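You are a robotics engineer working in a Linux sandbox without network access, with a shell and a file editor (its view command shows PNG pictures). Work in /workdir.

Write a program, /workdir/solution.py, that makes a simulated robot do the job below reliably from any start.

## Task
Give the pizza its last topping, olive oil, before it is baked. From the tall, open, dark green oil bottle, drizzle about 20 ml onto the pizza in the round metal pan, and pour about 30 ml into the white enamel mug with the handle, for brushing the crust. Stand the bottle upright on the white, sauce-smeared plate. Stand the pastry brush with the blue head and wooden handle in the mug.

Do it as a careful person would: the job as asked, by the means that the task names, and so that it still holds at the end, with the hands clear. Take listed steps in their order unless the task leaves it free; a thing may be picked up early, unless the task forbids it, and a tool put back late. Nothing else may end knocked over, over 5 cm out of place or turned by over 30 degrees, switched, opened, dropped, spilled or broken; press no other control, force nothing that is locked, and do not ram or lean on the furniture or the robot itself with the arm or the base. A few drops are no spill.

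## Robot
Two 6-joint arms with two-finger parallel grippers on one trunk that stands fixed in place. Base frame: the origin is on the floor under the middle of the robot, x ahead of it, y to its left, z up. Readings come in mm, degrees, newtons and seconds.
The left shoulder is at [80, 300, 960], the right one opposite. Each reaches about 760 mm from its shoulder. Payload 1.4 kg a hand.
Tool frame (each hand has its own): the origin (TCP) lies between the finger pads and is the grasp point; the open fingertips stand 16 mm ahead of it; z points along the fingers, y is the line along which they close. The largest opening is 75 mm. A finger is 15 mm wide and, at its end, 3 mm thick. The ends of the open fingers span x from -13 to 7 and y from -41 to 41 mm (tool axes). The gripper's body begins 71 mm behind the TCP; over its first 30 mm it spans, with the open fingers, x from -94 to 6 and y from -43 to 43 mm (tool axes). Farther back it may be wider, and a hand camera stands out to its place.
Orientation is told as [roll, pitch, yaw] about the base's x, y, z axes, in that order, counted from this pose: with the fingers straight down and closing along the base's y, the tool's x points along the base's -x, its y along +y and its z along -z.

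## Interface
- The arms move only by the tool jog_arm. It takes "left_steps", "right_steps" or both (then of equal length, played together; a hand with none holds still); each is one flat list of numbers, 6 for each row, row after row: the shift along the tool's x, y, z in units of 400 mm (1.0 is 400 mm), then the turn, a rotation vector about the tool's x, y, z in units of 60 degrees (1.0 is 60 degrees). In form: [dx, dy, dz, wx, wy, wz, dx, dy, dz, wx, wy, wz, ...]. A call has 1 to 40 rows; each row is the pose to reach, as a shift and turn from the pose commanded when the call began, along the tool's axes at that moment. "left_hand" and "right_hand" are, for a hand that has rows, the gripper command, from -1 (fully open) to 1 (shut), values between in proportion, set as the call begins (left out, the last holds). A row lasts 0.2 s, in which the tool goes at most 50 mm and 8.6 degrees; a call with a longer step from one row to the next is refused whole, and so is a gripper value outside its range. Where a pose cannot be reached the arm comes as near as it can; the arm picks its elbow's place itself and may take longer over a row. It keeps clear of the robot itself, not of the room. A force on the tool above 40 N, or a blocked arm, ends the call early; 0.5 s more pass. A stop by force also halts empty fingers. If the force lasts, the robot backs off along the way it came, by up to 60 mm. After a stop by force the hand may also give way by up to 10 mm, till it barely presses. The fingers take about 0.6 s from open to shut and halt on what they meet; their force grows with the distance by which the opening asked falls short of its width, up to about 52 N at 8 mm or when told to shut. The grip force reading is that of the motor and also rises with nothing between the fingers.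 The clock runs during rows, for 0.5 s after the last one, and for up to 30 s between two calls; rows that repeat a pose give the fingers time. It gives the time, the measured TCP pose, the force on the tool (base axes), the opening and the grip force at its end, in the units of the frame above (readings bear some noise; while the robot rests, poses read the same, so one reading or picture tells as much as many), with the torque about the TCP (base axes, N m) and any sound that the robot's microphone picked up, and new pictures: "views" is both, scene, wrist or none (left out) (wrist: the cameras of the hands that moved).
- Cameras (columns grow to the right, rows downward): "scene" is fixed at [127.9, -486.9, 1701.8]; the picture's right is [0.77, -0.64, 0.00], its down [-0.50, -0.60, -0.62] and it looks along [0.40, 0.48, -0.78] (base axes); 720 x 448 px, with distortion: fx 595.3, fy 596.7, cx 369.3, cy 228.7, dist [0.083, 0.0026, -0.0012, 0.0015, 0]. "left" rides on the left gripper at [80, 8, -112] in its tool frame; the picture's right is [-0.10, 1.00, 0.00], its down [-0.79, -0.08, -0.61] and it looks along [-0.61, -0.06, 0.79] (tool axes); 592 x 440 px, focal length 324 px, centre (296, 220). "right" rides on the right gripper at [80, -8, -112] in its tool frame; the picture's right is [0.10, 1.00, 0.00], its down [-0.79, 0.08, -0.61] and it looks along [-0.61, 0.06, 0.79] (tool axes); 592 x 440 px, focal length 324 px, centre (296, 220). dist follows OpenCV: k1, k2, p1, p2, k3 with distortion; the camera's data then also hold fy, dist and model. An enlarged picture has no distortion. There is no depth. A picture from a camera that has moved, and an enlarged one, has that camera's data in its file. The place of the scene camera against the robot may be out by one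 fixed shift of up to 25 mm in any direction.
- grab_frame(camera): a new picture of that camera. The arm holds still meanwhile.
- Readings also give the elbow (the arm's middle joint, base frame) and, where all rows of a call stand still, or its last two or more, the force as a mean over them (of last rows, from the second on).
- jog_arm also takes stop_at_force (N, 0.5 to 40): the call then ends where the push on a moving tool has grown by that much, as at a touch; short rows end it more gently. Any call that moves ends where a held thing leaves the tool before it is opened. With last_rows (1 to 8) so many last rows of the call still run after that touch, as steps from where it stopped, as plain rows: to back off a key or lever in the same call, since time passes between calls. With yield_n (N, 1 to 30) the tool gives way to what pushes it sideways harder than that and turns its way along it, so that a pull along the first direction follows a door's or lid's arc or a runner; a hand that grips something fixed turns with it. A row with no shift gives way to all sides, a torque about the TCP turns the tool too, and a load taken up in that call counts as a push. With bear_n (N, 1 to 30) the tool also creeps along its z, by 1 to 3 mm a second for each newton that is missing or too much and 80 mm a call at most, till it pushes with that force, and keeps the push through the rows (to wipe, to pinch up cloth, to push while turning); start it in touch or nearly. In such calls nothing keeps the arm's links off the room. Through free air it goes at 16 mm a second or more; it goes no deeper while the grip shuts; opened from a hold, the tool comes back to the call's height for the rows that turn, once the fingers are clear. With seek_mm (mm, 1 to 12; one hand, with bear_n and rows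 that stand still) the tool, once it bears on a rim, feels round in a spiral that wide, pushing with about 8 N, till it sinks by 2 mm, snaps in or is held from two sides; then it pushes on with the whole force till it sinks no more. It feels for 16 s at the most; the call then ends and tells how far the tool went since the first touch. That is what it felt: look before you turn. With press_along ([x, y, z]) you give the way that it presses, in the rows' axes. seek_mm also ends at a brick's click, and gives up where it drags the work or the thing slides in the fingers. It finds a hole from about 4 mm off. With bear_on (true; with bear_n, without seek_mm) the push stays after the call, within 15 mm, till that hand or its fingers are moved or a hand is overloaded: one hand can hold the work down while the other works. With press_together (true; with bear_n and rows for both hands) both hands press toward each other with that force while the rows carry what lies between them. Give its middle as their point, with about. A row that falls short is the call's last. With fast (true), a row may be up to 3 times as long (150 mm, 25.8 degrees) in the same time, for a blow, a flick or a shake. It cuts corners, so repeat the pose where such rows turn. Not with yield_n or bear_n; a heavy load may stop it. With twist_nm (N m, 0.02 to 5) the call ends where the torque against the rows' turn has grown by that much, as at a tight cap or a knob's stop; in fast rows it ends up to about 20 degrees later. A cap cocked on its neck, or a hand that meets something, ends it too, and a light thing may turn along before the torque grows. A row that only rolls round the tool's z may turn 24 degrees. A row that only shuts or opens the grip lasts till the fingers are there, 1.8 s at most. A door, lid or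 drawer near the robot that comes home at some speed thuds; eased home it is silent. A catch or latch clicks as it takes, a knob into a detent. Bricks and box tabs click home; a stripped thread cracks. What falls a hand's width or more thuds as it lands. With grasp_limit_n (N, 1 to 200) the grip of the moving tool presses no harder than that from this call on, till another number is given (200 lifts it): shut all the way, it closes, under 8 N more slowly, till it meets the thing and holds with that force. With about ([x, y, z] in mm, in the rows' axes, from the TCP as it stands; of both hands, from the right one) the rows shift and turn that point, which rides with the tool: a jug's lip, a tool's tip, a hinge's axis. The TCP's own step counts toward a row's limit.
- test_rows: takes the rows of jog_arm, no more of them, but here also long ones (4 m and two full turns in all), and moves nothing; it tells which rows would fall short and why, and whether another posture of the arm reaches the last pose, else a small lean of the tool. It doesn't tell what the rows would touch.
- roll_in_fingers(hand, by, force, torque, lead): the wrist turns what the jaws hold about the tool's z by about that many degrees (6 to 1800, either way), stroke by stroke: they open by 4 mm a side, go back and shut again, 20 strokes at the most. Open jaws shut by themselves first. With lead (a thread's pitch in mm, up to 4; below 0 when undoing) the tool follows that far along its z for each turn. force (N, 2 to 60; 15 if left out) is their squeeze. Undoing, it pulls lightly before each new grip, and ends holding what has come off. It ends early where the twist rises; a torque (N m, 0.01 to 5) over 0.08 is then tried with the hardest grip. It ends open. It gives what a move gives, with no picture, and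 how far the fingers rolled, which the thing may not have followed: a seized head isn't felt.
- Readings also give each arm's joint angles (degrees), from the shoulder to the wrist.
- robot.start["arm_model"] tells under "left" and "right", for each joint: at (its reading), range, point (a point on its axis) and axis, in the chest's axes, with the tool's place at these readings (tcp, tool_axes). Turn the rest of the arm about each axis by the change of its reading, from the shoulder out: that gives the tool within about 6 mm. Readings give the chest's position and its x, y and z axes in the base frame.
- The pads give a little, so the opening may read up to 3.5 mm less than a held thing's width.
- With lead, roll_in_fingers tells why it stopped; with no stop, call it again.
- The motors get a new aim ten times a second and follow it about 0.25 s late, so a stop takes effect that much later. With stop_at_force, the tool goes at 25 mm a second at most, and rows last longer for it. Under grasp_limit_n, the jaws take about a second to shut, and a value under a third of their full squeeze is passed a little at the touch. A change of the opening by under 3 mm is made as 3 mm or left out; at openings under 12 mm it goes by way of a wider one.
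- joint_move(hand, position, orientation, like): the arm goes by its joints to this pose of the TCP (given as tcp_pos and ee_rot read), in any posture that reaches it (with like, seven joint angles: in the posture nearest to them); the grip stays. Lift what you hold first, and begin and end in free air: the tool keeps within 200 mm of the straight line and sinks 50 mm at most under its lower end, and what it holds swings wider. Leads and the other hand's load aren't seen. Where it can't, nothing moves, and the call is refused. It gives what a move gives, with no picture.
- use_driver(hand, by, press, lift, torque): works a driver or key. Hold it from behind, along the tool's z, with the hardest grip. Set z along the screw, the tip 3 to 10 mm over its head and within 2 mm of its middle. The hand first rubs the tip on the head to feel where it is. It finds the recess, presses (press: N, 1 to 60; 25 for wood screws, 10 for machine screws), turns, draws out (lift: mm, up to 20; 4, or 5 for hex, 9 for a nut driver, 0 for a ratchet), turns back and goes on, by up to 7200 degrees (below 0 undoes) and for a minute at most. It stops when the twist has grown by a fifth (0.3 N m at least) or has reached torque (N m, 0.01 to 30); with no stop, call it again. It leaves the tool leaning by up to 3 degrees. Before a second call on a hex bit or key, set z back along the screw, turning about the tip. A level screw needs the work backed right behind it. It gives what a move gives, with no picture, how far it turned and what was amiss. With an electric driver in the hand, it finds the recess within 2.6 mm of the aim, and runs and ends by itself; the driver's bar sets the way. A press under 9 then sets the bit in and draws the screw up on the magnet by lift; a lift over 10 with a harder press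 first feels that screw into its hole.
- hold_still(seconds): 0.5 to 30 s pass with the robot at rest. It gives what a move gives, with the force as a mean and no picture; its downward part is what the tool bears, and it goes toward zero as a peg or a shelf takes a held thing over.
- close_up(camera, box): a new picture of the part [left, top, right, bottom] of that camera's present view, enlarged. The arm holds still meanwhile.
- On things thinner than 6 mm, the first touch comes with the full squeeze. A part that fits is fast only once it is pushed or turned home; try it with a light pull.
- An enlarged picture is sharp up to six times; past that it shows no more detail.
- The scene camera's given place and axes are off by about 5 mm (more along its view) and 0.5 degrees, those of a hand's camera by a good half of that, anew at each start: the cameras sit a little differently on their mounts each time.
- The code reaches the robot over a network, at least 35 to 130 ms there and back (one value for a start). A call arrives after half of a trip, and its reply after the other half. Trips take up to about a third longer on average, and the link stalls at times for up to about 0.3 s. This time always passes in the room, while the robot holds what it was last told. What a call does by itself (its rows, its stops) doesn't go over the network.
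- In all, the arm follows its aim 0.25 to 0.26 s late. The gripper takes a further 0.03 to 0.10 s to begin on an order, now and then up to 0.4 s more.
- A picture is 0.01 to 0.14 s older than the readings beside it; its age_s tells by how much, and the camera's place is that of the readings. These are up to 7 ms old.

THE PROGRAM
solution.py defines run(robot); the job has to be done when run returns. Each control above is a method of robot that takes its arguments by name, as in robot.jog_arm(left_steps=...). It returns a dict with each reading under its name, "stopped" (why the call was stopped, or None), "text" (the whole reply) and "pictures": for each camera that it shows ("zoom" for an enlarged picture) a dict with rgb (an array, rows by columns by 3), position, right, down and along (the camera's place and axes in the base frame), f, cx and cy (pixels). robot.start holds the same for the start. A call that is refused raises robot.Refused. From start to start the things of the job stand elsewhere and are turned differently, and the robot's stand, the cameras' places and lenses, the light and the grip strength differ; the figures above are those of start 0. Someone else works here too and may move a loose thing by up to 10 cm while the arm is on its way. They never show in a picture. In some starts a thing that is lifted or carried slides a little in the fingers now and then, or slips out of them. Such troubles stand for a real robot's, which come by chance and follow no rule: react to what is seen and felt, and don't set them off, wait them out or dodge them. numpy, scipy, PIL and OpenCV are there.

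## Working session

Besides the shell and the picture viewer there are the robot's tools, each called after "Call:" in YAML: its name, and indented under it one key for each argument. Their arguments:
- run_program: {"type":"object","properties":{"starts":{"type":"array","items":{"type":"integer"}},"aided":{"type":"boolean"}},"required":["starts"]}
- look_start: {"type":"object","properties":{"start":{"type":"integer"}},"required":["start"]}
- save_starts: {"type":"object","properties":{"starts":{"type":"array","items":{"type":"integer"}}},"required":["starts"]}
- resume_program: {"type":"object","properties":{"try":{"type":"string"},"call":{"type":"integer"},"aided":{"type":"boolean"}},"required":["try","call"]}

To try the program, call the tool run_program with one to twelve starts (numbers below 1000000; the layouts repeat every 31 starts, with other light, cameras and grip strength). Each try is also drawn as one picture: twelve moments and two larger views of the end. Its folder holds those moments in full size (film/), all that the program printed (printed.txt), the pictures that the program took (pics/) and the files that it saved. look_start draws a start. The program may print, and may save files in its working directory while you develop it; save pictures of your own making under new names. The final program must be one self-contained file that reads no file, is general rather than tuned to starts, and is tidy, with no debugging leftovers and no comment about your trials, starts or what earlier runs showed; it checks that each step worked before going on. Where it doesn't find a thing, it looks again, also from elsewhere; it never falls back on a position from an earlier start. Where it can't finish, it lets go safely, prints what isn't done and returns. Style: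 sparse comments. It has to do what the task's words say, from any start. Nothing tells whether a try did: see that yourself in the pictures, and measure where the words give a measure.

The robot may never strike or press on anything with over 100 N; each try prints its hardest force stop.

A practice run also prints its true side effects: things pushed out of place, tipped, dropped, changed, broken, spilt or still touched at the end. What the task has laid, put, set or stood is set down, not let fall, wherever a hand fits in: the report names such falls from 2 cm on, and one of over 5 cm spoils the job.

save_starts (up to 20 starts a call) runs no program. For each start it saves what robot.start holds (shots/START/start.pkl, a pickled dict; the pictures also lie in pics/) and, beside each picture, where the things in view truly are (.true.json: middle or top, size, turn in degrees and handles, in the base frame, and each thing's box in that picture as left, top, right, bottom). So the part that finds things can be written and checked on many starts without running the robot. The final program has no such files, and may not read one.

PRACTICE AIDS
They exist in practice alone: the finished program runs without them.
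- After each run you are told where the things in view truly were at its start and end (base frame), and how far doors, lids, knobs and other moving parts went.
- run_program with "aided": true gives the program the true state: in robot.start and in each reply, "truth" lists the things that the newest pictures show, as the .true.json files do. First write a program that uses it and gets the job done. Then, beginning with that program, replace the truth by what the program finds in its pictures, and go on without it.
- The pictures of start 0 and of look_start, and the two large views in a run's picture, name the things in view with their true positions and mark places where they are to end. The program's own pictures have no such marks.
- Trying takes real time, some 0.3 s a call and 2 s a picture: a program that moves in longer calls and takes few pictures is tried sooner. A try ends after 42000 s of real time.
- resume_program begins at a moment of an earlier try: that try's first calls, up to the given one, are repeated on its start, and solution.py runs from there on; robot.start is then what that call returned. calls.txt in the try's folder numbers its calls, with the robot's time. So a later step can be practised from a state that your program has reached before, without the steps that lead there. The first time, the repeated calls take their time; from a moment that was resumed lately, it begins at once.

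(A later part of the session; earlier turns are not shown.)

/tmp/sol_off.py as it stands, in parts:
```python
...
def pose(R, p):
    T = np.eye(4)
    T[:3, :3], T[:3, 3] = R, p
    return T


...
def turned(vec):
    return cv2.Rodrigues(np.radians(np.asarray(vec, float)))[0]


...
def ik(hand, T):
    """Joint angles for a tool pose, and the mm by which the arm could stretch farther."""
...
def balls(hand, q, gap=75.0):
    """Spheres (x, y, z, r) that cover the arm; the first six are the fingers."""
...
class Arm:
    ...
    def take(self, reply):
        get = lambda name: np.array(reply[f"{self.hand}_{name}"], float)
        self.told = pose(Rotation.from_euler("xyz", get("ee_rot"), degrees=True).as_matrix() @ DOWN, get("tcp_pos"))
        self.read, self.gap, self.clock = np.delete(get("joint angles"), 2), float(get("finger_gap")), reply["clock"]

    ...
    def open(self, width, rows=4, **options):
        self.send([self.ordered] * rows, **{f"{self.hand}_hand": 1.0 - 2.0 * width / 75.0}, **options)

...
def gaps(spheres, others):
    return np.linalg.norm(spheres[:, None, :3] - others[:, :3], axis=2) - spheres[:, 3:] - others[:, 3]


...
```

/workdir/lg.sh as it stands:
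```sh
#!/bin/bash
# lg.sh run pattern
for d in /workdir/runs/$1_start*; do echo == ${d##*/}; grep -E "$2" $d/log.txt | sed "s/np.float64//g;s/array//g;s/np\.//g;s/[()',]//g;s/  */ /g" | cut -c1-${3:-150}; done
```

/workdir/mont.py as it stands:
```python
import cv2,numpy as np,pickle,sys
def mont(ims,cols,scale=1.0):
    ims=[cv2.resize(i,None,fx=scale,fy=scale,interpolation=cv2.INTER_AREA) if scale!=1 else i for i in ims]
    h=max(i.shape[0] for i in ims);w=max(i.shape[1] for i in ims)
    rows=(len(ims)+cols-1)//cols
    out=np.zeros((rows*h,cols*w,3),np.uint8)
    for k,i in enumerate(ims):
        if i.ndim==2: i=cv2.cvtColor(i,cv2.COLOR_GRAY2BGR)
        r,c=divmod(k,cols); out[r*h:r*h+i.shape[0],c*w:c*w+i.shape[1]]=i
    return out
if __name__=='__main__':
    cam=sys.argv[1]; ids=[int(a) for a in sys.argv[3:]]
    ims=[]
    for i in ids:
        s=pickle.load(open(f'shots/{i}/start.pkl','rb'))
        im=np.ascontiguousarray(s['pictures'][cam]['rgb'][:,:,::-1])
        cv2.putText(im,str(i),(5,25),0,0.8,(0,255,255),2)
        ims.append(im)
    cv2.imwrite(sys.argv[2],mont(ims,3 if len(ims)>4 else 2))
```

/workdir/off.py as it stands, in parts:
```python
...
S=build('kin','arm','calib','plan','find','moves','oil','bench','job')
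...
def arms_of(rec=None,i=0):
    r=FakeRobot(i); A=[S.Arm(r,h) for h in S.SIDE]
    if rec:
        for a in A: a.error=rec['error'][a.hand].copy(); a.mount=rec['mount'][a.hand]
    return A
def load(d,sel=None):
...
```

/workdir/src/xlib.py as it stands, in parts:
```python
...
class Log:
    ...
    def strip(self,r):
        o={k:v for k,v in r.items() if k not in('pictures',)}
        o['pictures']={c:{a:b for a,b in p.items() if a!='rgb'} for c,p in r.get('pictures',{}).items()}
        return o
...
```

Call:
run_program:
  starts: [0,1,19,20]
  aided: true

```text
start 0: the program ran to its end; ended at 473 s after 165 calls; force stops 0; side effects: olive oil tipped; picture: runs/013_start0/film.png
truly, at the start (base frame, mm): olive oil bottle middle [521.0, -288.0, 884.0], turned -53.0 degrees; pizza pan middle [691.0, 57.0, 763.0], turned 90.0 degrees; enamel mug middle [405.0, -54.0, 780.0], turned -98.0 degrees; side plate middle [682.0, -250.0, 750.0], turned -179.0 degrees; pastry brush middle [547.0, 371.0, 746.0], turned -113.0 degrees; mug top [407.0, -39.0, 744.0], turned -98.0 degrees; large glass bowl middle [440.0, 580.0, 779.0], turned 90.0 degrees; garlic slice middle [546.0, 111.0, 755.0], turned 90.0 degrees; green pepper strip middle [596.0, 165.0, 761.0], turned 90.0 degrees; red pepper strip middle [587.0, 139.0, 756.0], turned 90.0 degrees; red pepper strip middle [557.0, 92.0, 756.0], turned 90.0 degrees; green pepper strip middle [580.0, 86.0, 759.0], turned 90.0 degrees; green pepper strip middle [553.0, 46.0, 757.0], turned 90.0 degrees
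truly, at the end (base frame, mm): olive oil bottle middle [547.0, -157.0, 805.0], turned -26.0 degrees; pizza pan middle [691.0, 57.0, 763.0], turned 90.0 degrees; enamel mug middle [405.0, -54.0, 780.0], turned -98.0 degrees; side plate middle [683.0, -249.0, 751.0], turned -178.0 degrees; pastry brush middle [547.0, 371.0, 746.0], turned -113.0 degrees; mug top [407.0, -39.0, 744.0], turned -98.0 degrees; onion sliver middle [604.0, -56.0, 756.0], turned 87.0 degrees; green pepper strip middle [566.0, 2.0, 757.0], turned 90.0 degrees; red pepper strip middle [604.0, -36.0, 756.0], turned 90.0 degrees; onion sliver middle [633.0, -83.0, 758.0], turned 91.0 degrees; red pepper strip middle [633.0, -70.0, 756.0], turned 90.0 degrees; onion sliver middle [576.0, 18.0, 755.0], turned 90.0 degrees; onion sliver middle [633.0, -36.0, 758.0], turned 89.0 degrees; green pepper strip middle [553.0, 46.0, 757.0], turned 90.0 degrees; green pepper strip middle [599.0, 17.0, 757.0], turned 94.0 degrees; green pepper strip middle [616.0, 4.0, 761.0], turned 73.0 degrees
FAIL the right arm was stopped: stopped in row 11 (right hand): the held thing left the tool; the commanded pose is now the measured one

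start 1: the program ran to its end; ended at 807 s after 306 calls; force stops 0; side effects: none; picture: runs/013_start1/film.png
truly, at the start (base frame, mm): olive oil bottle middle [457.0, -52.0, 884.0], turned 106.0 degrees; pizza pan middle [741.0, 107.0, 763.0], turned 90.0 degrees; enamel mug middle [470.0, 81.0, 780.0], turned -162.0 degrees; side plate middle [710.0, -215.0, 750.0], turned 98.0 degrees; pastry brush middle [607.0, 471.0, 746.0], turned 161.0 degrees; onion sliver middle [617.0, 1.0, 767.0], turned 90.0 degrees; garlic slice middle [596.0, 161.0, 755.0], turned 90.0 degrees; red pepper strip middle [607.0, 142.0, 756.0], turned 90.0 degrees; onion sliver middle [653.0, -6.0, 758.0], turned 89.0 degrees; green pepper strip middle [603.0, 96.0, 757.0], turned 90.0 degrees; red pepper strip middle [683.0, -20.0, 756.0], turned 90.0 degrees; red pepper strip middle [637.0, 189.0, 756.0], turned 90.0 degrees; red pepper strip middle [654.0, 14.0, 756.0], turned 90.0 degrees; green pepper strip middle [630.0, 136.0, 759.0], turned 90.0 degrees; green pepper strip middle [646.0, 215.0, 761.0], turned 90.0 degrees; rolling pin middle [800.0, -410.0, 761.0], turned 180.0 degrees
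truly, at the end (base frame, mm): olive oil bottle middle [712.0, -217.0, 890.0], turned 101.0 degrees; pizza pan middle [741.0, 107.0, 763.0], turned 90.0 degrees; enamel mug middle [470.0, 81.0, 780.0], turned -162.0 degrees; side plate middle [710.0, -215.0, 750.0], turned 98.0 degrees; pastry brush middle [492.0, 49.0, 826.0], turned 102.0 degrees; mug top [484.0, 86.0, 744.0], turned -162.0 degrees; large glass bowl middle [490.0, 630.0, 779.0], turned 90.0 degrees

start 19: the program ran to its end; ended at 684 s after 272 calls; force stops 0; side effects: none; picture: runs/013_start19/film.png
truly, at the start (base frame, mm): olive oil bottle middle [489.0, -184.0, 884.0], turned -11.0 degrees; pizza pan middle [691.0, 57.0, 763.0], turned 90.0 degrees; enamel mug middle [380.0, 61.0, 780.0], turned -119.0 degrees; side plate middle [663.0, -269.0, 750.0], turned 103.0 degrees; pastry brush middle [602.0, 355.0, 746.0], turned -165.0 degrees; mug top [387.0, 74.0, 744.0], turned -119.0 degrees; red pepper strip middle [557.0, 93.0, 756.0], turned 90.0 degrees; green pepper strip middle [553.0, 46.0, 757.0], turned 90.0 degrees; red pepper strip middle [587.0, 140.0, 756.0], turned 90.0 degrees; green pepper strip middle [580.0, 86.0, 759.0], turned 90.0 degrees; green pepper strip middle [596.0, 165.0, 761.0], turned 90.0 degrees; red pepper strip middle [592.0, 113.0, 756.0], turned 90.0 degrees; green pepper strip middle [596.0, 92.0, 756.0], turned 90.0 degrees; green pepper strip middle [566.0, 3.0, 757.0], turned 90.0 degrees; onion sliver middle [576.0, 18.0, 755.0], turned 90.0 degrees; red pepper strip middle [589.0, 44.0, 757.0], turned 90.0 degrees
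truly, at the end (base frame, mm): olive oil bottle middle [668.0, -263.0, 890.0], turned 5.0 degrees; pizza pan middle [691.0, 57.0, 763.0], turned 90.0 degrees; enamel mug middle [380.0, 61.0, 780.0], turned -119.0 degrees; side plate middle [663.0, -269.0, 750.0], turned 103.0 degrees; pastry brush middle [372.0, 39.0, 826.0], turned 66.0 degrees; mug top [387.0, 74.0, 744.0], turned -119.0 degrees; large glass bowl middle [440.0, 580.0, 779.0], turned 90.0 degrees; green pepper strip middle [436.0, 784.0, 784.0], turned 90.0 degrees; red pepper strip middle [428.0, 796.0, 787.0], turned 89.0 degrees; green pepper strip middle [417.0, 810.0, 783.0], turned 89.0 degrees

start 20: the program ran to its end; ended at 418 s after 191 calls; force stops 0; side effects: olive oil tipped; olive oil is still touched; picture: runs/013_start20/film.png
truly, at the start (base frame, mm): olive oil bottle middle [402.0, -282.0, 884.0], turned 74.0 degrees; pizza pan middle [691.0, 57.0, 763.0], turned 90.0 degrees; enamel mug middle [403.0, 117.0, 780.0], turned 16.0 degrees; side plate middle [686.0, -261.0, 750.0], turned 0.0 degrees; pastry brush middle [487.0, 338.0, 746.0], turned 28.0 degrees; garlic slice middle [546.0, 111.0, 755.0], turned 90.0 degrees; green pepper strip middle [553.0, 46.0, 757.0], turned 90.0 degrees; red pepper strip middle [557.0, 93.0, 756.0], turned 90.0 degrees; green pepper strip middle [580.0, 86.0, 759.0], turned 90.0 degrees; green pepper strip middle [566.0, 3.0, 757.0], turned 90.0 degrees; red pepper strip middle [587.0, 140.0, 756.0], turned 90.0 degrees; red pepper strip middle [592.0, 113.0, 756.0], turned 90.0 degrees; onion sliver middle [567.0, -49.0, 767.0], turned 90.0 degrees; red pepper strip middle [589.0, 44.0, 757.0],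 turned 90.0 degrees; green pepper strip middle [596.0, 92.0, 756.0], turned 90.0 degrees; green pepper strip middle [596.0, 165.0, 761.0], turned 90.0 degrees
truly, at the end (base frame, mm): olive oil bottle middle [526.0, -26.0, 820.0], turned 5.0 degrees; pizza pan middle [692.0, 58.0, 763.0], turned 90.0 degrees; enamel mug middle [403.0, 117.0, 780.0], turned 16.0 degrees; side plate middle [686.0, -261.0, 750.0], turned 0.0 degrees; pastry brush middle [487.0, 338.0, 746.0], turned 28.0 degrees; green pepper strip middle [566.0, 3.0, 757.0], turned 90.0 degrees; green pepper strip middle [553.0, 47.0, 757.0], turned 90.0 degrees; onion sliver middle [568.0, -47.0, 766.0], turned 91.0 degrees; green pepper strip middle [600.0, 18.0, 757.0], turned 92.0 degrees; red pepper strip middle [590.0, 44.0, 757.0], turned 90.0 degrees; green pepper strip middle [617.0, 4.0, 762.0], turned 73.0 degrees; red pepper strip middle [604.0, -35.0, 756.0], turned 90.0 degrees; green pepper strip middle [581.0, 87.0, 759.0], turned 90.0 degrees; green pepper strip middle [624.0, -3.0, 759.0], turned 90.0 degrees; green pepper strip middle [613.0, 74.0, 760.0], turned 89.0 degrees; onion sliver middle [633.0, -35.0, 758.0], turned 89.0 degrees
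FAIL cannot see the oil's level
```

```bash
cd /workdir; ./lg.sh 013 "fit_held|PASS|probe|weigh|oil_level" 130
```

```text
== 013_start0
weigh 8.983527769376746 n24
fit_held [ 0.6 -3.9 -2.4] [-0.5 1.9 0.1] 0.34 n26
oil_level 151.76298815614678 n26
probe 1.04 -1.0883193885393112 [ -3.4 -1. -16.6] [ 0.1 1.4 0.6 -0.8 0.3 -0.7] [703. -36. 929.7]
fit_held [ -0.6 1. -15.4] [-0.4 -1.6 -0.9] 0.89 n30
oil_level 151.50663205425687 n30
PASS pan True spin -75 V 432.4 onset 83.36 over -1.0 T 1.0 late 1.04 -> 0.8
probe 1.00 -1.098682468310681 [ -1.4 -0.7 -14.3] [ 0.1 1.5 -0.1 -0.8 0.5 -0.8] [732.4 -20.4 915.4]
fit_held [ -0.8 -1.3 -12. ] [ 0.2 -1.9 -0.3] 0.89 n34
oil_level 150.22588476536706 n34
PASS pan True spin -75 V 431.7 onset 83.38 over 2.5 T 1.0 late 1.00 -> 3.9
probe 1.35 -1.1124215784576568 [ -2.2 -1.8 -13. ] [ 0.1 1.4 0.2 -0.7 0.5 -1.1] [667.6 -46.5 909.9]
fit_held [ 0.6 1. -7.4] [-0.3 1.7 0.5] 0.91 n38
oil_level 142.82710829642207 n38
PASS pan True spin -75 V 427.8 onset 83.49 over 3.5 T 1.0 late 1.35 -> 22.3
probe 1.36 -1.1001922647469224 [ -1.5 -0.3 -12.5] [ 0.1 1.4 0.1 -0.9 0.3 -1.2] [715.5 -27. 906.5]
fit_held [ -4.5 -2.1 -18. ] [ 0.5 -0.5 -0.7] 0.83 n42
oil_level 136.93374371190632 n42
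PASS pan True spin -75 V 405.6 onset 84.10 over 3.5 T 1.0 late 1.36 -> 17.7
probe 0.93 -1.1039339291973413 [ -1.5 -0.3 -11.6] [ 0.1 1.4 0.1 -1.2 0.4 -0.7] [682.7 -39.6 900.2]
fit_held [ 3. 2.4 -0.6] [-0.3 -1.4 0.4] 0.85 n46
oil_level 130.1021625790965 n46
PASS pan True spin -75 V 387.8 onset 84.57 over 3.5 T 2.0 late 0.93 -> 20.5
probe 0.69 -1.241277818167078 [-0. -1.4 -0.9] [ 0.1 0.5 0.3 -1.1 0.8 -0.4] [419.2 -45.6 914.8]
fit_held [14.9 0.1 -6.9] [ 1.3 -11.7 -0.8] 0.84 n50
oil_level 129.60508176129764 n50
PASS mug True spin -60 V 367.3 onset 85.25 over 2.5 T 1.0 late 0.69 -> 1.5
probe 0.93 -1.3807036989883903 [ 0.4 -1.6 -1.3] [ 0. 0.7 0.1 -0.8 0.9 -0.6] [417.5 -46. 910.7]
fit_held [ 4.1 0.3 -5.5] [ 1.4 -5.4 0.1] 0.86 n54
oil_level 130.0194334953394 n54
PASS mug True spin -60 V 365.8 onset 85.28 over 3.5 T 1.0 late 0.93 -> -1.2
probe 0.97 -1.4789626849818371 [-0.8 -2.6 -1.6] [ 0.1 0.7 0.4 -1.3 1.1 -0.6] [417.6 -45.4 909.4]
== 013_start1
weigh 8.71781942282902 n24
fit_held [ 0. -3.4 -6. ] [0.3 0.7 3.3] 0.3 n26
oil_level 145.2864940714255 n26
probe 0.90 -1.0963274020922873 [ -3.1 -0.6 -15.3] [ 0.2 1.2 0.6 -0.6 0.4 -0.7] [703.3 7.2 933.1]
fit_held [ 0.5 0.1 -0.1] [-0.2 0.3 0.1] 0.92 n30
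oil_level 145.02507237232865 n30
PASS pan True spin -75 V 413.0 onset 83.90 over -1.0 T 1.0 late 0.90 -> 0.8
probe 0.68 -1.096289311667953 [ -0.5 -0.9 -12.6] [-0. 1.4 -0.3 -0.4 0.2 -0.6] [714.6 16.4 920.5]
fit_held [-0.1 -0. -0.6] [-0. 0.1 -0.3] 0.93 n34
oil_level 144.26386781684823 n34
PASS pan True spin -75 V 412.2 onset 83.92 over 2.5 T 1.0 late 0.68 -> 2.3
probe 0.69 -1.0962779026587754 [ -1. -0.7 -10.5] [-0. 1.1 0.2 -1. 0.1 -0.6] [688.4 3.7 916.1]
fit_held [-0. 0.5 0.3] [ 0.2 -0.6 -0.6] 0.92 n38
oil_level 140.4492311479413 n38
PASS pan True spin -75 V 409.9 onset 83.98 over 3.5 T 1.0 late 0.69 -> 11.5
probe 0.84 -1.0962746148457019 [ -1.8 -0.8 -16.1] [ 0.1 1.6 -0. -0.8 0.4 -0.6] [708. 13.1 921.1]
fit_held [-0. 0.5 0.2] [ 0. -0.2 -0.2] 0.91 n42
oil_level 135.93644578501932 n42
PASS pan True spin -75 V 398.4 onset 84.29 over 3.5 T 1.0 late 0.84 -> 13.6
probe 0.81 -1.096270733897584 [ -2.6 -1.9 -14.8] [ 0.1 1.3 0.4 -0.8 0.4 -0.5] [695.2 8. 918.6]
fit_held [-0.2 -1.4 0. ] [-0.2 0.4 -0. ] 0.9 n46
oil_level 127.08623955094677 n46
PASS pan True spin -75 V 384.8 onset 84.65 over 3.5 T 2.0 late 0.81 -> 26.6
probe 0.53 -1.2217300911382185 [-1.3 -1.3 -8.8] [ 0. 1. 0.3 -0.4 0.3 -0.5] [489.6 82. 915.7]
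fit_held [2.8 0.3 0.1] [ 0. -0. 0.2] 0.92 n50
oil_level 126.03551791288203 n50
PASS mug True spin -60 V 358.2 onset 85.47 over 2.5 T 1.0 late 0.53 -> 3.2
probe 0.50 -1.221675974626654 [-1.4 -2.1 -9.1] [-0. 0.9 0.2 -0.1 0.2 -0.5] [489.6 82.8 913.2]
fit_held [-0.4 -0. 0.1] [-0. -0.1 -0.1] 0.92 n54
oil_level 121.47814377216109 n54
PASS mug True spin -60 V 355.1 onset 85.55 over 3.5 T 1.0 late 0.50 -> 13.7
probe 0.48 -1.2216589254459271 [-1.7 -0.7 -8.6] [ 0.2 0.9 0.2 -0.5 0.4 -0.3] [489.8 81.7 911.7]
fit_held [0.6 0.1 0. ] [-0. -0. -0.1] 0.92 n58
oil_level 117.48633472559838 n58
PASS mug True spin -60 V 341.3 onset 85.89 over 3.5 T 1.0 late 0.48 -> 12.0
probe 0.48 -1.2233769939812964 [ -2.6 -1.1 -10.6] [ 0.1 1. 0.6 -0.7 0.2 -0.4] [490.6 82.7 910.3]
fit_held [-1. -0.9 0.1] [ 0.1 -0.4 -0.1] 0.91 n62
oil_level 109.90302545693173 n62
PASS mug True spin -60 V 329.3 onset 86.18 over 4.5 T 0.6 late 0.48 -> 22.8
probe 0.38 -1.223424409889891 [-1.8 -1.3 -9.7] [ 0.1 1.1 0.3 -0.6 0.5 -0.2] [489.2 82.4 911.9]
fit_held [-0.4 -0.2 0.4] [-0. -0.1 0. ] 0.91 n66
oil_level 101.83655328942099 n66
PASS mug True spin -60 V 306.5 onset 86.74 over 3.0 T 3.0 late 0.38 -> 24.3
== 013_start19
weigh 9.458025726050982 n24
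fit_held [-5.6 -2.3 -4.7] [-0. 1.1 2.2] 0.36 n26
oil_level 170.70219386859546 n26
probe 0.57 -1.0935555588255952 [ -2. -0.3 -12.3] [ 0.1 1.3 0.1 -0.8 0.3 -0.5] [680.1 -25.3 926.4]
fit_held [-0.2 -0.2 -1.1] [ 0.3 0.1 -0.3] 0.92 n30
oil_level 170.27548378006958 n30
PASS pan True spin -75 V 489.4 onset 81.65 over -1.0 T 1.0 late 0.57 -> 1.3
probe 0.80 -1.0935168013175718 [ -0.8 0.1 -12.2] [ 0.1 1.4 -0.1 -0.9 0.3 -0.7] [710.8 -9.3 918. ]
fit_held [-1.2 -0. -0.7] [ 0.3 -0.1 -0.1] 0.92 n34
oil_level 169.52566185333072 n34
PASS pan True spin -75 V 488.1 onset 81.69 over 2.5 T 1.0 late 0.80 -> 2.3
probe 0.84 -1.0935051266390672 [-0. -0.6 -9.2] [-0. 1.4 -0.2 -1. 0.2 -0.8] [646.6 -36.9 912.4]
fit_held [ 1.2 -0. 1.3] [-0.3 -0.2 -0. ] 0.92 n38
oil_level 164.73137952750474 n38
PASS pan True spin -75 V 485.9 onset 81.77 over 3.5 T 1.0 late 0.84 -> 14.4
probe 1.00 -1.0935001316899713 [ 0.5 0.9 -10.6] [ 0.1 1.7 -0.7 -0.9 0.2 -1. ] [695. -16.2 913.4]
fit_held [-0.1 -0.3 -0.1] [ 0. 0.1 -0.4] 0.92 n42
oil_level 159.1080334600367 n42
PASS pan True spin -75 V 471.4 onset 82.24 over 3.5 T 1.0 late 1.00 -> 16.9
probe 0.99 -1.0934947352127453 [ -1.5 -0.2 -11.6] [ 0.1 1.4 0.1 -0.9 0.3 -0.9] [662.2 -28.3 911.8]
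fit_held [-1.1 -0. -0.9] [ 0.1 -0.1 -0.2] 0.91 n46
oil_level 150.18583249409184 n46
PASS pan True spin -75 V 454.5 onset 82.74 over 3.5 T 2.0 late 0.99 -> 26.8
probe 0.38 -1.2187278468093454 [-0.1 -0.1 -4.6] [ 0. 0.8 0.1 -0.6 0.1 -0.4] [379. 78. 909.2]
fit_held [ 3.5 -0.3 0.3] [ 0. -0.1 0.3] 0.91 n50
oil_level 149.5143203703301 n50
PASS mug True spin -60 V 427.7 onset 83.66 over 2.5 T 1.0 late 0.38 -> 2.0
probe 0.69 -1.218674597146055 [-0.3 -0.4 -4.8] [ 0.2 0.9 0.1 -0.8 0.5 -0.5] [378.3 78.1 907.5]
fit_held [ 0. -0. 0.5] [-0.1 0. -0.2] 0.9 n54
oil_level 145.18894081095073 n54
PASS mug True spin -60 V 425.7 onset 83.72 over 3.5 T 1.0 late 0.69 -> 13.0
probe 0.61 -1.2186565083341494 [-0.8 -0.5 -5.4] [ 0.2 0.9 0.1 -0.8 0.5 -0.4] [378.5 78.3 906.8]
fit_held [-0.1 -0. -0.1] [ 0.2 0.1 -0.1] 0.9 n58
oil_level 140.98141223875032 n58
PASS mug True spin -60 V 412.7 onset 84.08 over 3.5 T 1.0 late 0.61 -> 12.7
probe 0.79 -1.2185897836838535 [-0.2 0.7 -4.1] [ 0.2 1. -0. -0.9 0.5 -0.6] [378.4 77.7 902.5]
fit_held [ 0.1 -0. 0.1] [-0. -0.1 -0.2] 0.9 n62
oil_level 133.26688659977563 n62
PASS mug True spin -60 V 400.0 onset 84.41 over 4.5 T 0.6 late 0.79 -> 23.2
probe 0.60 -1.2186348562787641 [-0.6 -0.9 -5.2] [ 0.1 0.9 0.2 -1. 0.4 -0.5] [378.4 79.1 905.5]
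fit_held [-0.6 -0. -2.1] [ 0.1 0.3 -0. ] 0.9 n66
oil_level 126.68872242957873 n66
PASS mug True spin -60 V 376.8 onset 85.01 over 3.0 T 3.0 late 0.60 -> 19.8
== 013_start20
weigh 8.4009426296135 n22
weigh 8.106053003302916 n34
fit_held [ -0.6 -2.6 -14.2] [-0.5 2.7 -0.1] 0.35 n36
oil_level 129.34333689971524 n36
probe 0.91 -1.2079105506181318 [ -1.2 -0.9 -10.8] [ 0.1 1.1 0.2 -0.6 0.5 -0.5] [674.1 -22.4 904.5]
fit_held [-4.4 -0. -7.9] [ 0.4 0.8 -0.4] 0.87 n40
oil_level 129.29536324282444 n40
PASS pan True spin -60 V 365.0 onset 85.30 over -1.0 T 1.0 late 0.91 -> 0.1
probe 0.75 -1.2024854344647637 [ -1.1 -0.9 -12.7] [ 0.1 1.3 0. -0.5 0.2 -0.6] [696.2 -10.2 895.2]
fit_held [ 2.6 -0.1 -17.7] [-0.2 -2.8 0.1] 0.89 n44
oil_level 129.32728490137535 n44
PASS pan True spin -60 V 364.9 onset 85.31 over 2.5 T 1.0 late 0.75 -> -0.1
probe 1.26 -1.221327869583839 [ -1.1 -1.9 -10.9] [ 0. 1.2 0.1 -0.7 0.6 -0.9] [648.6 -29.4 888.8]
fit_held [ 2. 0.2 -12.5] [ 0.1 -2. 0.1] 0.89 n48
oil_level 122.51744761360125 n48
PASS pan True spin -60 V 365.0 onset 85.31 over 3.5 T 1.0 late 1.26 -> 20.5
probe 0.68 -1.2368476160250623 [ -2.3 -2. -10.9] [ 0.1 1. 0.5 -0.8 0.7 -0.2] [682. -13.9 884.2]
fit_held [0. 0. 0.] [0. 0. 0.] 0.0 n52
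oil_level None n52
fit_held [0. 0. 0.] [0. 0. 0.] 0.0 n54
oil_level None n54
fit_held [ 0. 0. -0.] [0. 0. 0.] 0.0 n56
oil_level None n56
fit_held [0. 0. 0.] [0. 0. 0.] 0.0 n58
oil_level None n58
```

View /workdir/runs/013_start0/film.png

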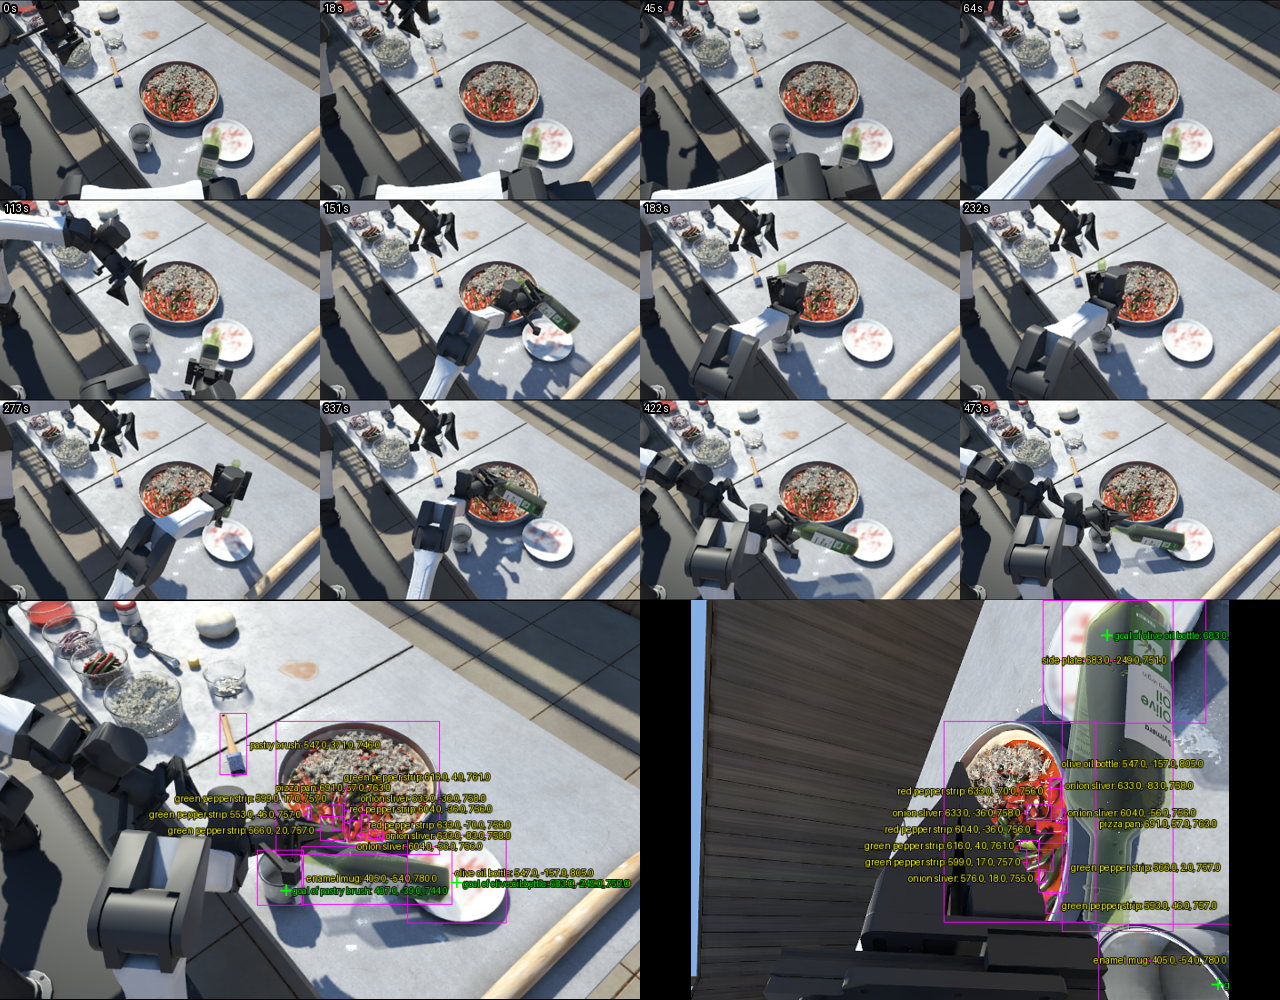

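```bash
cd /workdir; python - <<'E'
from off import *
for st in (0,1,19,20):
    rec=pickle.load(open(f'runs/013_start{st}/rec.pkl','rb'))
    rows=[(r['clock'],r['right_finger_gap'],r['right_gripper_force'],len(k.get('right_steps',[]))//6) for n,k,r in rec['calls'] if n=='jog_arm' and 'right_steps' in k and r['right_finger_gap']<70]
    print(st,len(rows)); print(' '.join('%.0f:%.1f/%.0f'%x[:3] for x in rows[:44]))
E
tail -5 runs/013_start20/log.txt | cut -c1-150; grep -n "PASS" runs/013_start20/log.txt | tail -1; grep -c . runs/013_start20/calls.txt
```

```text
0 64
120:61.5/52 125:61.5/51 132:61.5/52 133:61.5/52 144:61.5/52 151:61.5/52 157:61.5/52 163:61.5/52 173:61.5/52 174:61.5/52 175:61.5/52 176:61.5/52 177:61.5/52 189:61.5/52 194:61.5/52 199:61.5/51 205:61.5/52 211:61.5/52 221:61.5/52 222:61.5/52 224:61.5/52 224:61.5/52 226:61.5/52 236:61.5/52 244:61.5/52 250:61.5/52 256:61.5/53 266:61.5/52 267:61.5/52 277:61.5/52 286:61.5/52 291:61.5/52 298:61.5/52 308:61.5/52 308:61.5/52 310:61.5/52 311:61.5/52 312:61.5/52 322:61.5/52 330:61.5/52 337:61.5/52 344:61.5/52 353:61.5/52 354:61.5/52
1 98
126:62.4/50 131:62.4/49 141:62.4/49 142:62.4/48 153:62.4/48 160:62.4/48 166:62.4/48 172:62.0/48 182:62.0/48 183:62.0/48 184:62.0/48 185:62.0/48 195:62.0/48 203:62.0/48 209:62.0/48 215:62.0/48 225:62.0/47 226:62.0/49 227:62.0/48 237:62.0/47 245:62.0/48 251:62.0/47 257:62.0/48 267:62.0/47 268:62.0/48 269:62.0/48 270:62.0/48 280:62.0/48 288:62.0/47 294:62.0/48 300:62.0/47 310:62.0/48 311:62.0/48 312:62.0/47 313:62.0/47 314:62.0/47 324:62.0/48 332:62.0/47 339:62.0/47 345:62.0/47 355:62.0/48 356:62.0/47 357:62.0/47 358:62.0/47
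19 99
124:61.9/54 129:61.9/53 140:61.9/54 142:61.8/54 142:61.8/54 153:61.8/54 160:61.8/53 165:61.8/54 171:61.8/53 179:61.7/54 180:61.7/54 189:61.7/54 197:61.7/54 202:61.7/54 209:61.7/53 217:61.7/53 218:61.7/54 219:61.7/53 220:61.7/54 229:61.7/54 236:61.7/53 242:61.7/53 248:61.7/53 256:61.7/53 257:61.7/54 258:61.7/53 259:61.7/53 260:61.7/53 269:61.7/53 277:61.7/53 282:61.7/53 288:61.7/53 296:61.7/54 298:61.7/54 298:61.7/53 299:61.7/53 300:61.7/53 310:61.7/53 318:61.7/53 324:61.7/53 331:61.6/53 340:61.6/53 341:61.6/52 342:61.6/53
20 57
206:61.5/51 211:61.5/51 219:61.5/51 220:61.5/51 220:61.5/51 222:61.5/51 222:61.5/51 235:61.5/50 242:61.5/51 248:61.5/51 254:61.5/51 263:61.5/51 264:61.5/51 265:61.5/51 266:61.5/51 267:61.5/50 277:61.5/52 285:61.5/51 291:61.5/51 298:61.5/51 307:61.5/51 308:61.5/51 309:61.5/51 310:61.5/51 311:61.5/50 321:61.5/51 329:61.5/51 335:61.5/51 341:61.5/51 350:61.5/51 351:61.5/51 352:61.5/51 362:61.5/51 368:61.5/51 373:61.5/51 378:61.5/51 379:61.5/50 389:61.6/51 390:61.6/51 391:61.6/51 392:61.6/51 393:61.6/52 396:61.6/51 397:61.6/51
oil_level None n56
watch ('left', True, array([18.7,  8.5, 83.9, 47.1, 63.6,  5.5])) n56
settle ('right', 417.5, array([521.2,  20.7, 823.8]), array([-39.8, -17.8, 212.6])) n56
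fit_held ('', array([0., 0., 0.]), array([0., 0., 0.]), np.float64(0.0)) n58
oil_level None n58
89:PASS pan True spin -60 V 365.0 onset 85.31 over 3.5 T 1.0 late 1.26 -> 20.5
191
```

View /workdir/runs/013_start20/film.png

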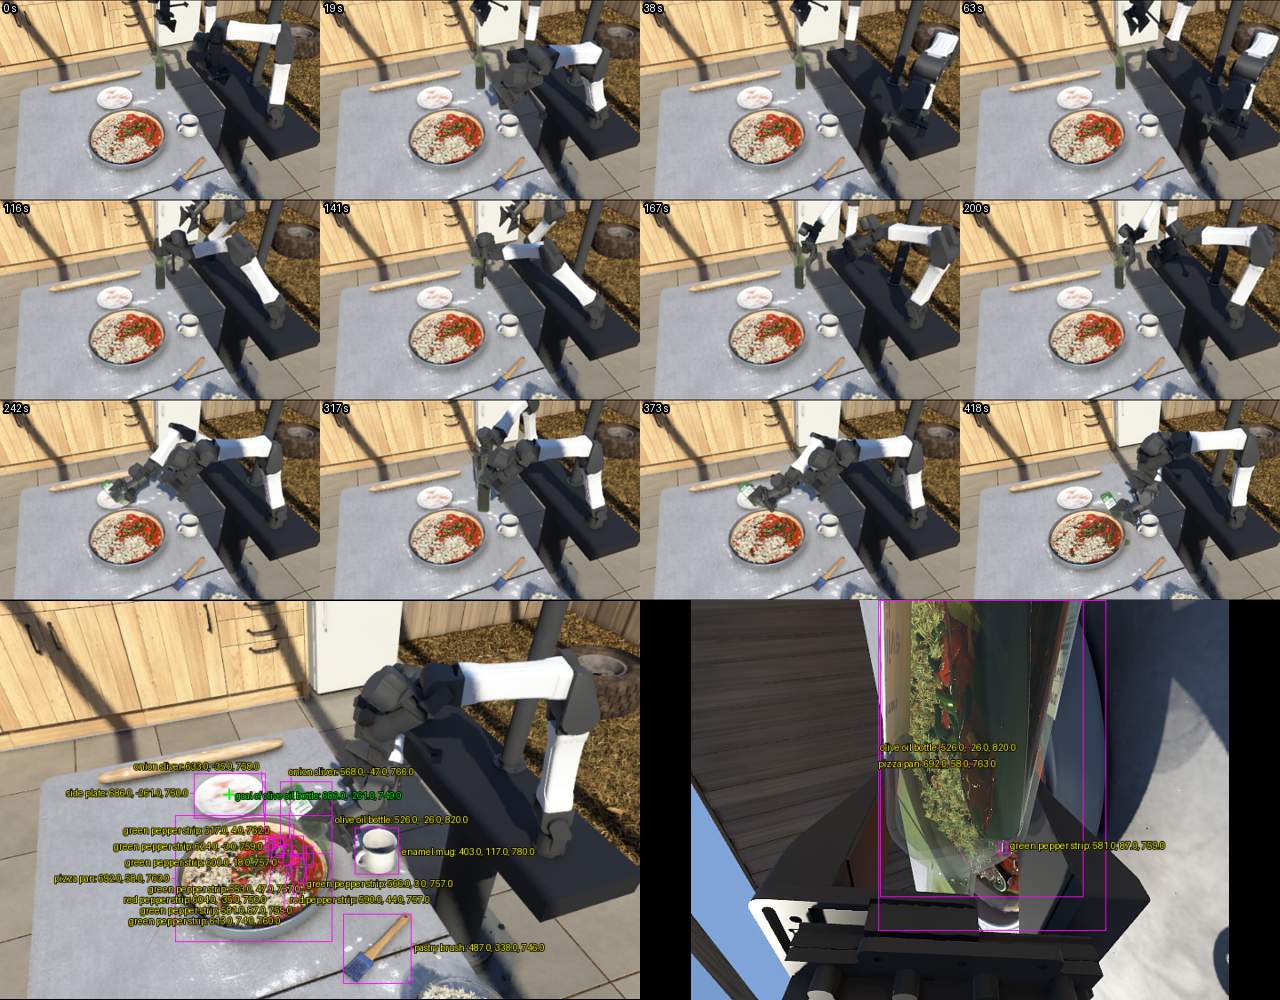

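```bash
cd /workdir; python - <<'E'
from off import *
rec=pickle.load(open(f'runs/013_start20/rec.pkl','rb'))
for i,(n,k,r) in enumerate(rec['calls']):
    if n=='jog_arm' and 'right_steps' in k and 348<r['clock']<398:
        print(i,r['clock'],len(k['right_steps'])//6,r['right_tcp_pos'],r['right_ee_rot'],r['right_joint angles'],r['right_ft_force'],r['stopped'])
        t=r['text']; 
        print('     ',[l for l in t.split('\n') if not l.startswith(('left_','right_','clock','chest'))][:3])
E
sed -n 89,100p runs/013_start20/log.txt | cut -c1-170
```

```text
146 350.1 14 [487.7, 3.0, 1030.4] [-5.3, -70.6, 67.9] [26.2, 15.0, 0.0, 102.2, -3.7, 56.3, -15.4] [5.2, 2.2, -4.7] None
      ["right joints allow a turn about the tool's z of: [130.0, -100.0]"]
147 351.1 2 [485.7, 3.8, 1027.6] [-7.1, -70.9, 70.0] [26.4, 14.8, 0.0, 103.6, -5.4, 56.2, -15.7] [10.4, 3.5, -4.3] None
      ["right joints allow a turn about the tool's z of: [130.0, -100.0]"]
148 352.1 2 [485.8, 3.5, 1027.2] [-6.9, -70.9, 69.7] [26.4, 14.8, 0.0, 103.6, -5.3, 56.1, -15.7] [1.9, 0.3, -6.1] None
      ["right joints allow a turn about the tool's z of: [130.0, -100.0]"]
152 362.1 17 [701.6, -173.2, 997.4] [-8.0, -73.2, 48.7] [3.6, 46.0, 0.0, 64.7, -0.3, 55.1, -14.4] [-14.5, 0.2, -7.7] None
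      ["right joints allow a turn about the tool's z of: [130.0, -100.0]"]
154 367.5 23 [707.2, -137.8, 1004.0] [-42.7, -42.8, 77.4] [14.6, 54.2, 0.0, 38.2, 30.5, 82.4, -41.1] [7.3, 1.2, -4.3] None
      ["right joints allow a turn about the tool's z of: [30.0, -70.0]"]
155 372.7 23 [697.3, -111.6, 873.5] [-63.8, 0.4, 77.7] [27.7, 67.1, 0.0, 54.1, 1.6, 125.4, -69.9] [0.7, -0.2, -4.4] None
      ["right joints allow a turn about the tool's z of: [190.0, -40.0]"]
157 378.4 25 [648.8, 7.7, 874.4] [-64.0, 0.4, 88.3] [39.0, 67.3, 0.0, 53.6, 1.8, 126.0, -69.7] [-6.0, -5.5, -5.5] None
      ["right joints allow a turn about the tool's z of: [0.0, -40.0]"]
158 379.2 30 [648.3, 7.1, 873.1] [-63.4, 0.5, 88.5] [38.9, 67.3, 0.0, 53.6, 2.5, 125.6, -69.6] [-4.3, -5.2, -7.5] None
      ['right hand out of reach, approached as far as the arm can: row 1 (row 1: the arm would meet the other arm; short by 3.0 mm and 0.0 degrees)', "right joints allow a turn about the tool's z of: [0.0, -40.0]"]
160 388.8 16 [557.5, 39.3, 824.5] [-65.8, 5.7, 87.9] [48.7, 64.5, 0.0, 73.4, -11.1, 137.0, -67.6] [2.0, -3.0, 11.7] None
      ["right joints allow a turn about the tool's z of: [180.0, -60.0]"]
161 389.8 2 [521.9, 22.6, 832.6] [-64.8, -2.8, 81.0] [50.4, 57.2, 0.0, 82.6, -8.1, 140.1, -52.5] [1.6, 1.5, 10.4] None
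      ["right joints allow a turn about the tool's z of: [170.0, -70.0]"]
162 390.8 2 [521.0, 21.6, 832.4] [-64.9, -3.5, 80.3] [50.4, 57.2, 0.0, 82.6, -8.0, 140.6, -51.5] [-1.8, -2.9, 12.7] None
      ["right joints allow a turn about the tool's z of: [170.0, -70.0]"]
163 391.8 2 [520.3, 21.3, 832.3] [-64.9, -3.9, 79.8] [50.4, 57.2, 0.0, 82.5, -7.7, 140.9, -50.7] [-1.6, -2.6, 11.5] None
      ["right joints allow a turn about the tool's z of: [170.0, -70.0]"]
164 392.8 2 [519.9, 20.6, 832.2] [-64.9, -4.1, 79.5] [50.5, 57.1, 0.0, 82.5, -7.3, 141.0, -50.3] [-1.6, -1.4, 11.5] None
      ["right joints allow a turn about the tool's z of: [170.0, -70.0]"]
168 396.3 4 [519.5, 20.2, 832.1] [-64.8, -4.3, 79.2] [50.5, 57.1, 0.0, 82.5, -7.1, 141.1, -49.8] [-2.1, -1.6, 11.2] None
      ["right joints allow a turn about the tool's z of: [170.0, -70.0]"]
169 397.3 2 [519.5, 20.2, 832.1] [-64.8, -4.3, 79.2] [50.5, 57.1, 0.0, 82.5, -7.1, 141.1, -49.8] [-1.3, -1.3, 12.9] None
      ["right joints allow a turn about the tool's z of: [170.0, -70.0]"]
PASS pan True spin -60 V 365.0 onset 85.31 over 3.5 T 1.0 late 1.26 -> 20.5
watch ('left', True, array([10.1, 21.8, 68. , 58.8, 74.4, 57.2])) n48
recognise ('pan', array([687. ,  66.6, 737.9,   0. ])) n49
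recognise ('pan', array([686.8,  66.4, 738.6,   0. ])) n50
probe 0.68 -1.2368476160250623 [ -2.3  -2.  -10.9] [ 0.1  1.   0.5 -0.8  0.7 -0.2] [682.  -13.9 884.2]
watch ('left', True, array([ 19.3,  14.9,  69.2,  59.3,  58.2, -39.5])) n50
settle ('right', 392.8, array([521.2,  21. , 823.8]), array([-39.9, -18.1, 212.6])) n50
fit_held ('', array([0., 0., 0.]), array([0., 0., 0.]), np.float64(0.0)) n52
oil_level None n52
watch ('left', True, array([ 25.2,   8.9,  69.5,  57.7,  71.2, -22.7])) n52
settle ('right', 400.2, array([520.8,  20.6, 823.7]), array([-39.5, -17.7, 212.7])) n52
fit_held ('', array([0., 0., 0.]), array([0., 0., 0.]), np.float64(0.0)) n54
```

```bash
cd /workdir; python - <<'E'
from off import *
import collections,re
for d in sorted(glob.glob('runs/01[0-3]*')):
    rec=pickle.load(open(d+'/rec.pkl','rb')); A=arms_of(rec); low=[]
    for i,(n,k,r) in enumerate(rec['calls']):
        for l in r.get('text','').split('\n'):
            if n=='jog_arm' and not l.startswith(('left_','right_','clock','chest','truth','right joints allow','left joints allow')) and l.strip(): print(d,i,l[:200])
        if n=='jog_arm':
            for a in A: a.take(r)
            g=S.gaps(*[S.balls(a.hand,a.read,a.gap) for a in A]); low.append((round(g.min()),i,np.unravel_index(g.argmin(),g.shape)))
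    print(d,[(a,b,int(c[0]),int(c[1])) for a,b,c in sorted(low)[:3]])
rec=pickle.load(open('runs/013_start0/rec.pkl','rb'))
for n,k,r in rec['calls'][-2:]: print(n,{a:b for a,b in k.items() if 'steps' not in a},[l for l in r['text'].split('\n') if not l.startswith(('left_','truth'))])
E
```

```text
runs/010_start0 [(107, 49, 17, 26), (179, 121, 5, 6), (179, 122, 5, 6)]
runs/010_start1 [(145, 75, 17, 4), (145, 76, 17, 4), (145, 77, 17, 4)]
runs/010_start19 [(165, 47, 5, 24), (165, 50, 5, 24), (166, 46, 5, 24)]
runs/011_start0 [(68, 313, 7, 1), (75, 304, 1, 2), (76, 55, 1, 2)]
runs/011_start1 [(61, 176, 1, 2), (62, 338, 9, 1), (63, 177, 1, 2)]
runs/011_start19 [(57, 317, 9, 1), (60, 310, 1, 6), (61, 63, 1, 6)]
runs/012_start0 [(51, 71, 1, 4), (52, 70, 1, 4), (53, 67, 1, 4)]
runs/012_start1 [(44, 60, 1, 4), (45, 61, 1, 4), (45, 62, 1, 4)]
runs/012_start19 [(32, 62, 1, 6), (32, 63, 1, 6), (33, 61, 1, 6)]
runs/012_start20 [(39, 123, 1, 4), (40, 124, 1, 4), (40, 125, 1, 4)]
runs/013_start0 163 heard: thud
runs/013_start0 163 stopped in row 11 (right hand): the held thing left the tool; the commanded pose is now the measured one
runs/013_start0 [(19, 161, 1, 17), (24, 163, 3, 17), (43, 148, 1, 17)]
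runs/013_start1 [(34, 163, 16, 20), (34, 176, 16, 20), (34, 190, 16, 20)]
runs/013_start19 [(45, 156, 3, 17), (46, 154, 3, 17), (46, 168, 3, 17)]
runs/013_start20 158 right hand out of reach, approached as far as the arm can: row 1 (row 1: the arm would meet the other arm; short by 3.0 mm and 0.0 degrees)
runs/013_start20 [(53, 157, 1, 17), (54, 158, 1, 17), (59, 159, 0, 18)]
jog_arm {} ['clock: 471.6', 'right_tcp_pos: [468.6, -117.2, 925.4]', 'right_ee_rot: [-69.9, 17.3, 87.8]', 'right_ft_force: [0.5, -1.0, -2.7]', 'right_ft_torque: [0.03, 0.12, 0.06]', 'right_finger_gap: 0.0', 'right_gripper_force: 27.2', 'right_joint angles: [44.2, 25.0, 0.0, 129.5, -34.7, 138.7, -85.1]', 'right_elbow: [154.0, -208.0, 1198.9]', "right joints allow a turn about the tool's z of: [210.0, -30.0]", 'chest position: [-0.2, 0.0, 959.9]', 'chest axes: [[1.0, 0.0, 0.0], [0.0, 1.0, 0.0], [0.0, 0.0, 1.0]]', 'heard: thud', 'stopped in row 11 (right hand): the held thing left the tool; the commanded pose is now the measured one']
joint_move {'hand': 'right', 'position': [474.24796650002827, -119.25690692391021, 966.2279052624045], 'orientation': [-76.3604080528373, 16.27737797629916, 83.07571836318913], 'like': [44.2, 22.736509628278966, 0.0, 127.91521526379925, -38.58806818455727, 142.94312813188108, -88.79939347134814]} ['clock: 472.5', 'right_tcp_pos: [473.1, -119.7, 957.9]', 'right_ee_rot: [-75.4, 17.0, 83.6]', 'right_ft_force: [-0.4, -1.6, -3.2]', 'right_ft_torque: [-0.01, 0.04, 0.09]', 'right_finger_gap: 0.0', 'right_gripper_force: 26.8', 'right_joint angles: [44.3, 23.5, 0.0, 128.3, -38.3, 142.7, -88.5]', 'right_elbow: [150.1, -212.9, 1202.0]', 'chest position: [-0.2, 0.0, 959.9]', 'chest axes: [[1.0, 0.0, 0.0], [0.0, 1.0, 0.0], [0.0, 0.0, 1.0]]']
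```

```bash
cd /workdir; cat > t37.py <<'E'
from off import *
for d in sorted(glob.glob('runs/01[23]*')):
    rec=pickle.load(open(d+'/rec.pkl','rb')); A=arms_of(rec,rec['start']); sent={a.hand:a.sent for a in A}; low=[]; gap=dict(left=75,right=75)
    for i,(n,k,r) in enumerate(rec['calls']):
        if n!='jog_arm': continue
        for h in sent:
            if h+'_steps' in k:
                R=np.reshape(k[h+'_steps'],(-1,6)); P=[sent[h]@S.pose(S.turned(x[3:]*60),x[:3]*400) for x in R]; o='left' if h=='right' else 'right'
                so=S.balls(o,S.ik(o,sent[o])[0],r[o+'_finger_gap'])
                short='out of reach' in r['text']
                g=[S.gaps(S.balls(h,S.ik(h,T)[0],r[h+'_finger_gap']),so) for T in (P[:1] if short else P)]; j=int(np.argmin([x.min() for x in g]))
                low.append((round(g[j].min()),i,h[0],*map(int,np.unravel_index(g[j].argmin(),g[j].shape)),'SHORT'*short)); sent[h]=P[-1]
        if short: break
    print(d,sorted(low)[:4])
E
python t37.py
```

```text
Traceback (most recent call last):
  File "/workdir/t37.py", line 3, in <module>
    rec=pickle.load(open(d+'/rec.pkl','rb')); A=arms_of(rec,rec['start']); sent={a.hand:a.sent for a in A}; low=[]; gap=dict(left=75,right=75)
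                                                            ~~~^^^^^^^^^
KeyError: 'start'
```

```bash
cd /workdir; sed -i "s/arms_of(rec,rec\['start'\])/arms_of(rec,int(d.split('start')[1]))/" t37.py; python t37.py
```

```text
runs/012_start0 [(44, 74, 'l', 0, 0, ''), (45, 71, 'r', 2, 1, ''), (45, 75, 'r', 0, 0, ''), (46, 70, 'r', 2, 1, '')]
runs/012_start1 [(24, 67, 'l', 0, 0, ''), (30, 60, 'r', 2, 0, ''), (31, 61, 'r', 2, 0, ''), (32, 62, 'r', 2, 0, '')]
runs/012_start19 [(25, 80, 'l', 1, 2, ''), (26, 81, 'r', 2, 1, ''), (27, 61, 'r', 4, 1, ''), (27, 62, 'r', 4, 1, '')]
runs/012_start20 [(13, 112, 'r', 17, 1, ''), (16, 113, 'r', 17, 1, ''), (32, 130, 'r', 0, 0, ''), (33, 129, 'r', 0, 0, '')]
runs/013_start0 [(24, 161, 'r', 17, 3, ''), (24, 163, 'r', 17, 3, ''), (32, 108, 'r', 17, 1, ''), (33, 107, 'r', 17, 1, '')]
runs/013_start1 [(20, 131, 'l', 1, 2, ''), (21, 185, 'l', 1, 2, ''), (29, 161, 'r', 20, 16, ''), (29, 163, 'r', 20, 16, '')]
runs/013_start19 [(17, 78, 'l', 1, 0, ''), (19, 92, 'l', 1, 0, ''), (20, 107, 'l', 1, 0, ''), (22, 84, 'r', 17, 1, '')]
runs/013_start20 [(12, 158, 'r', 17, 1, 'SHORT'), (18, 157, 'r', 17, 1, ''), (30, 151, 'l', 1, 0, ''), (33, 138, 'l', 1, 0, '')]
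```

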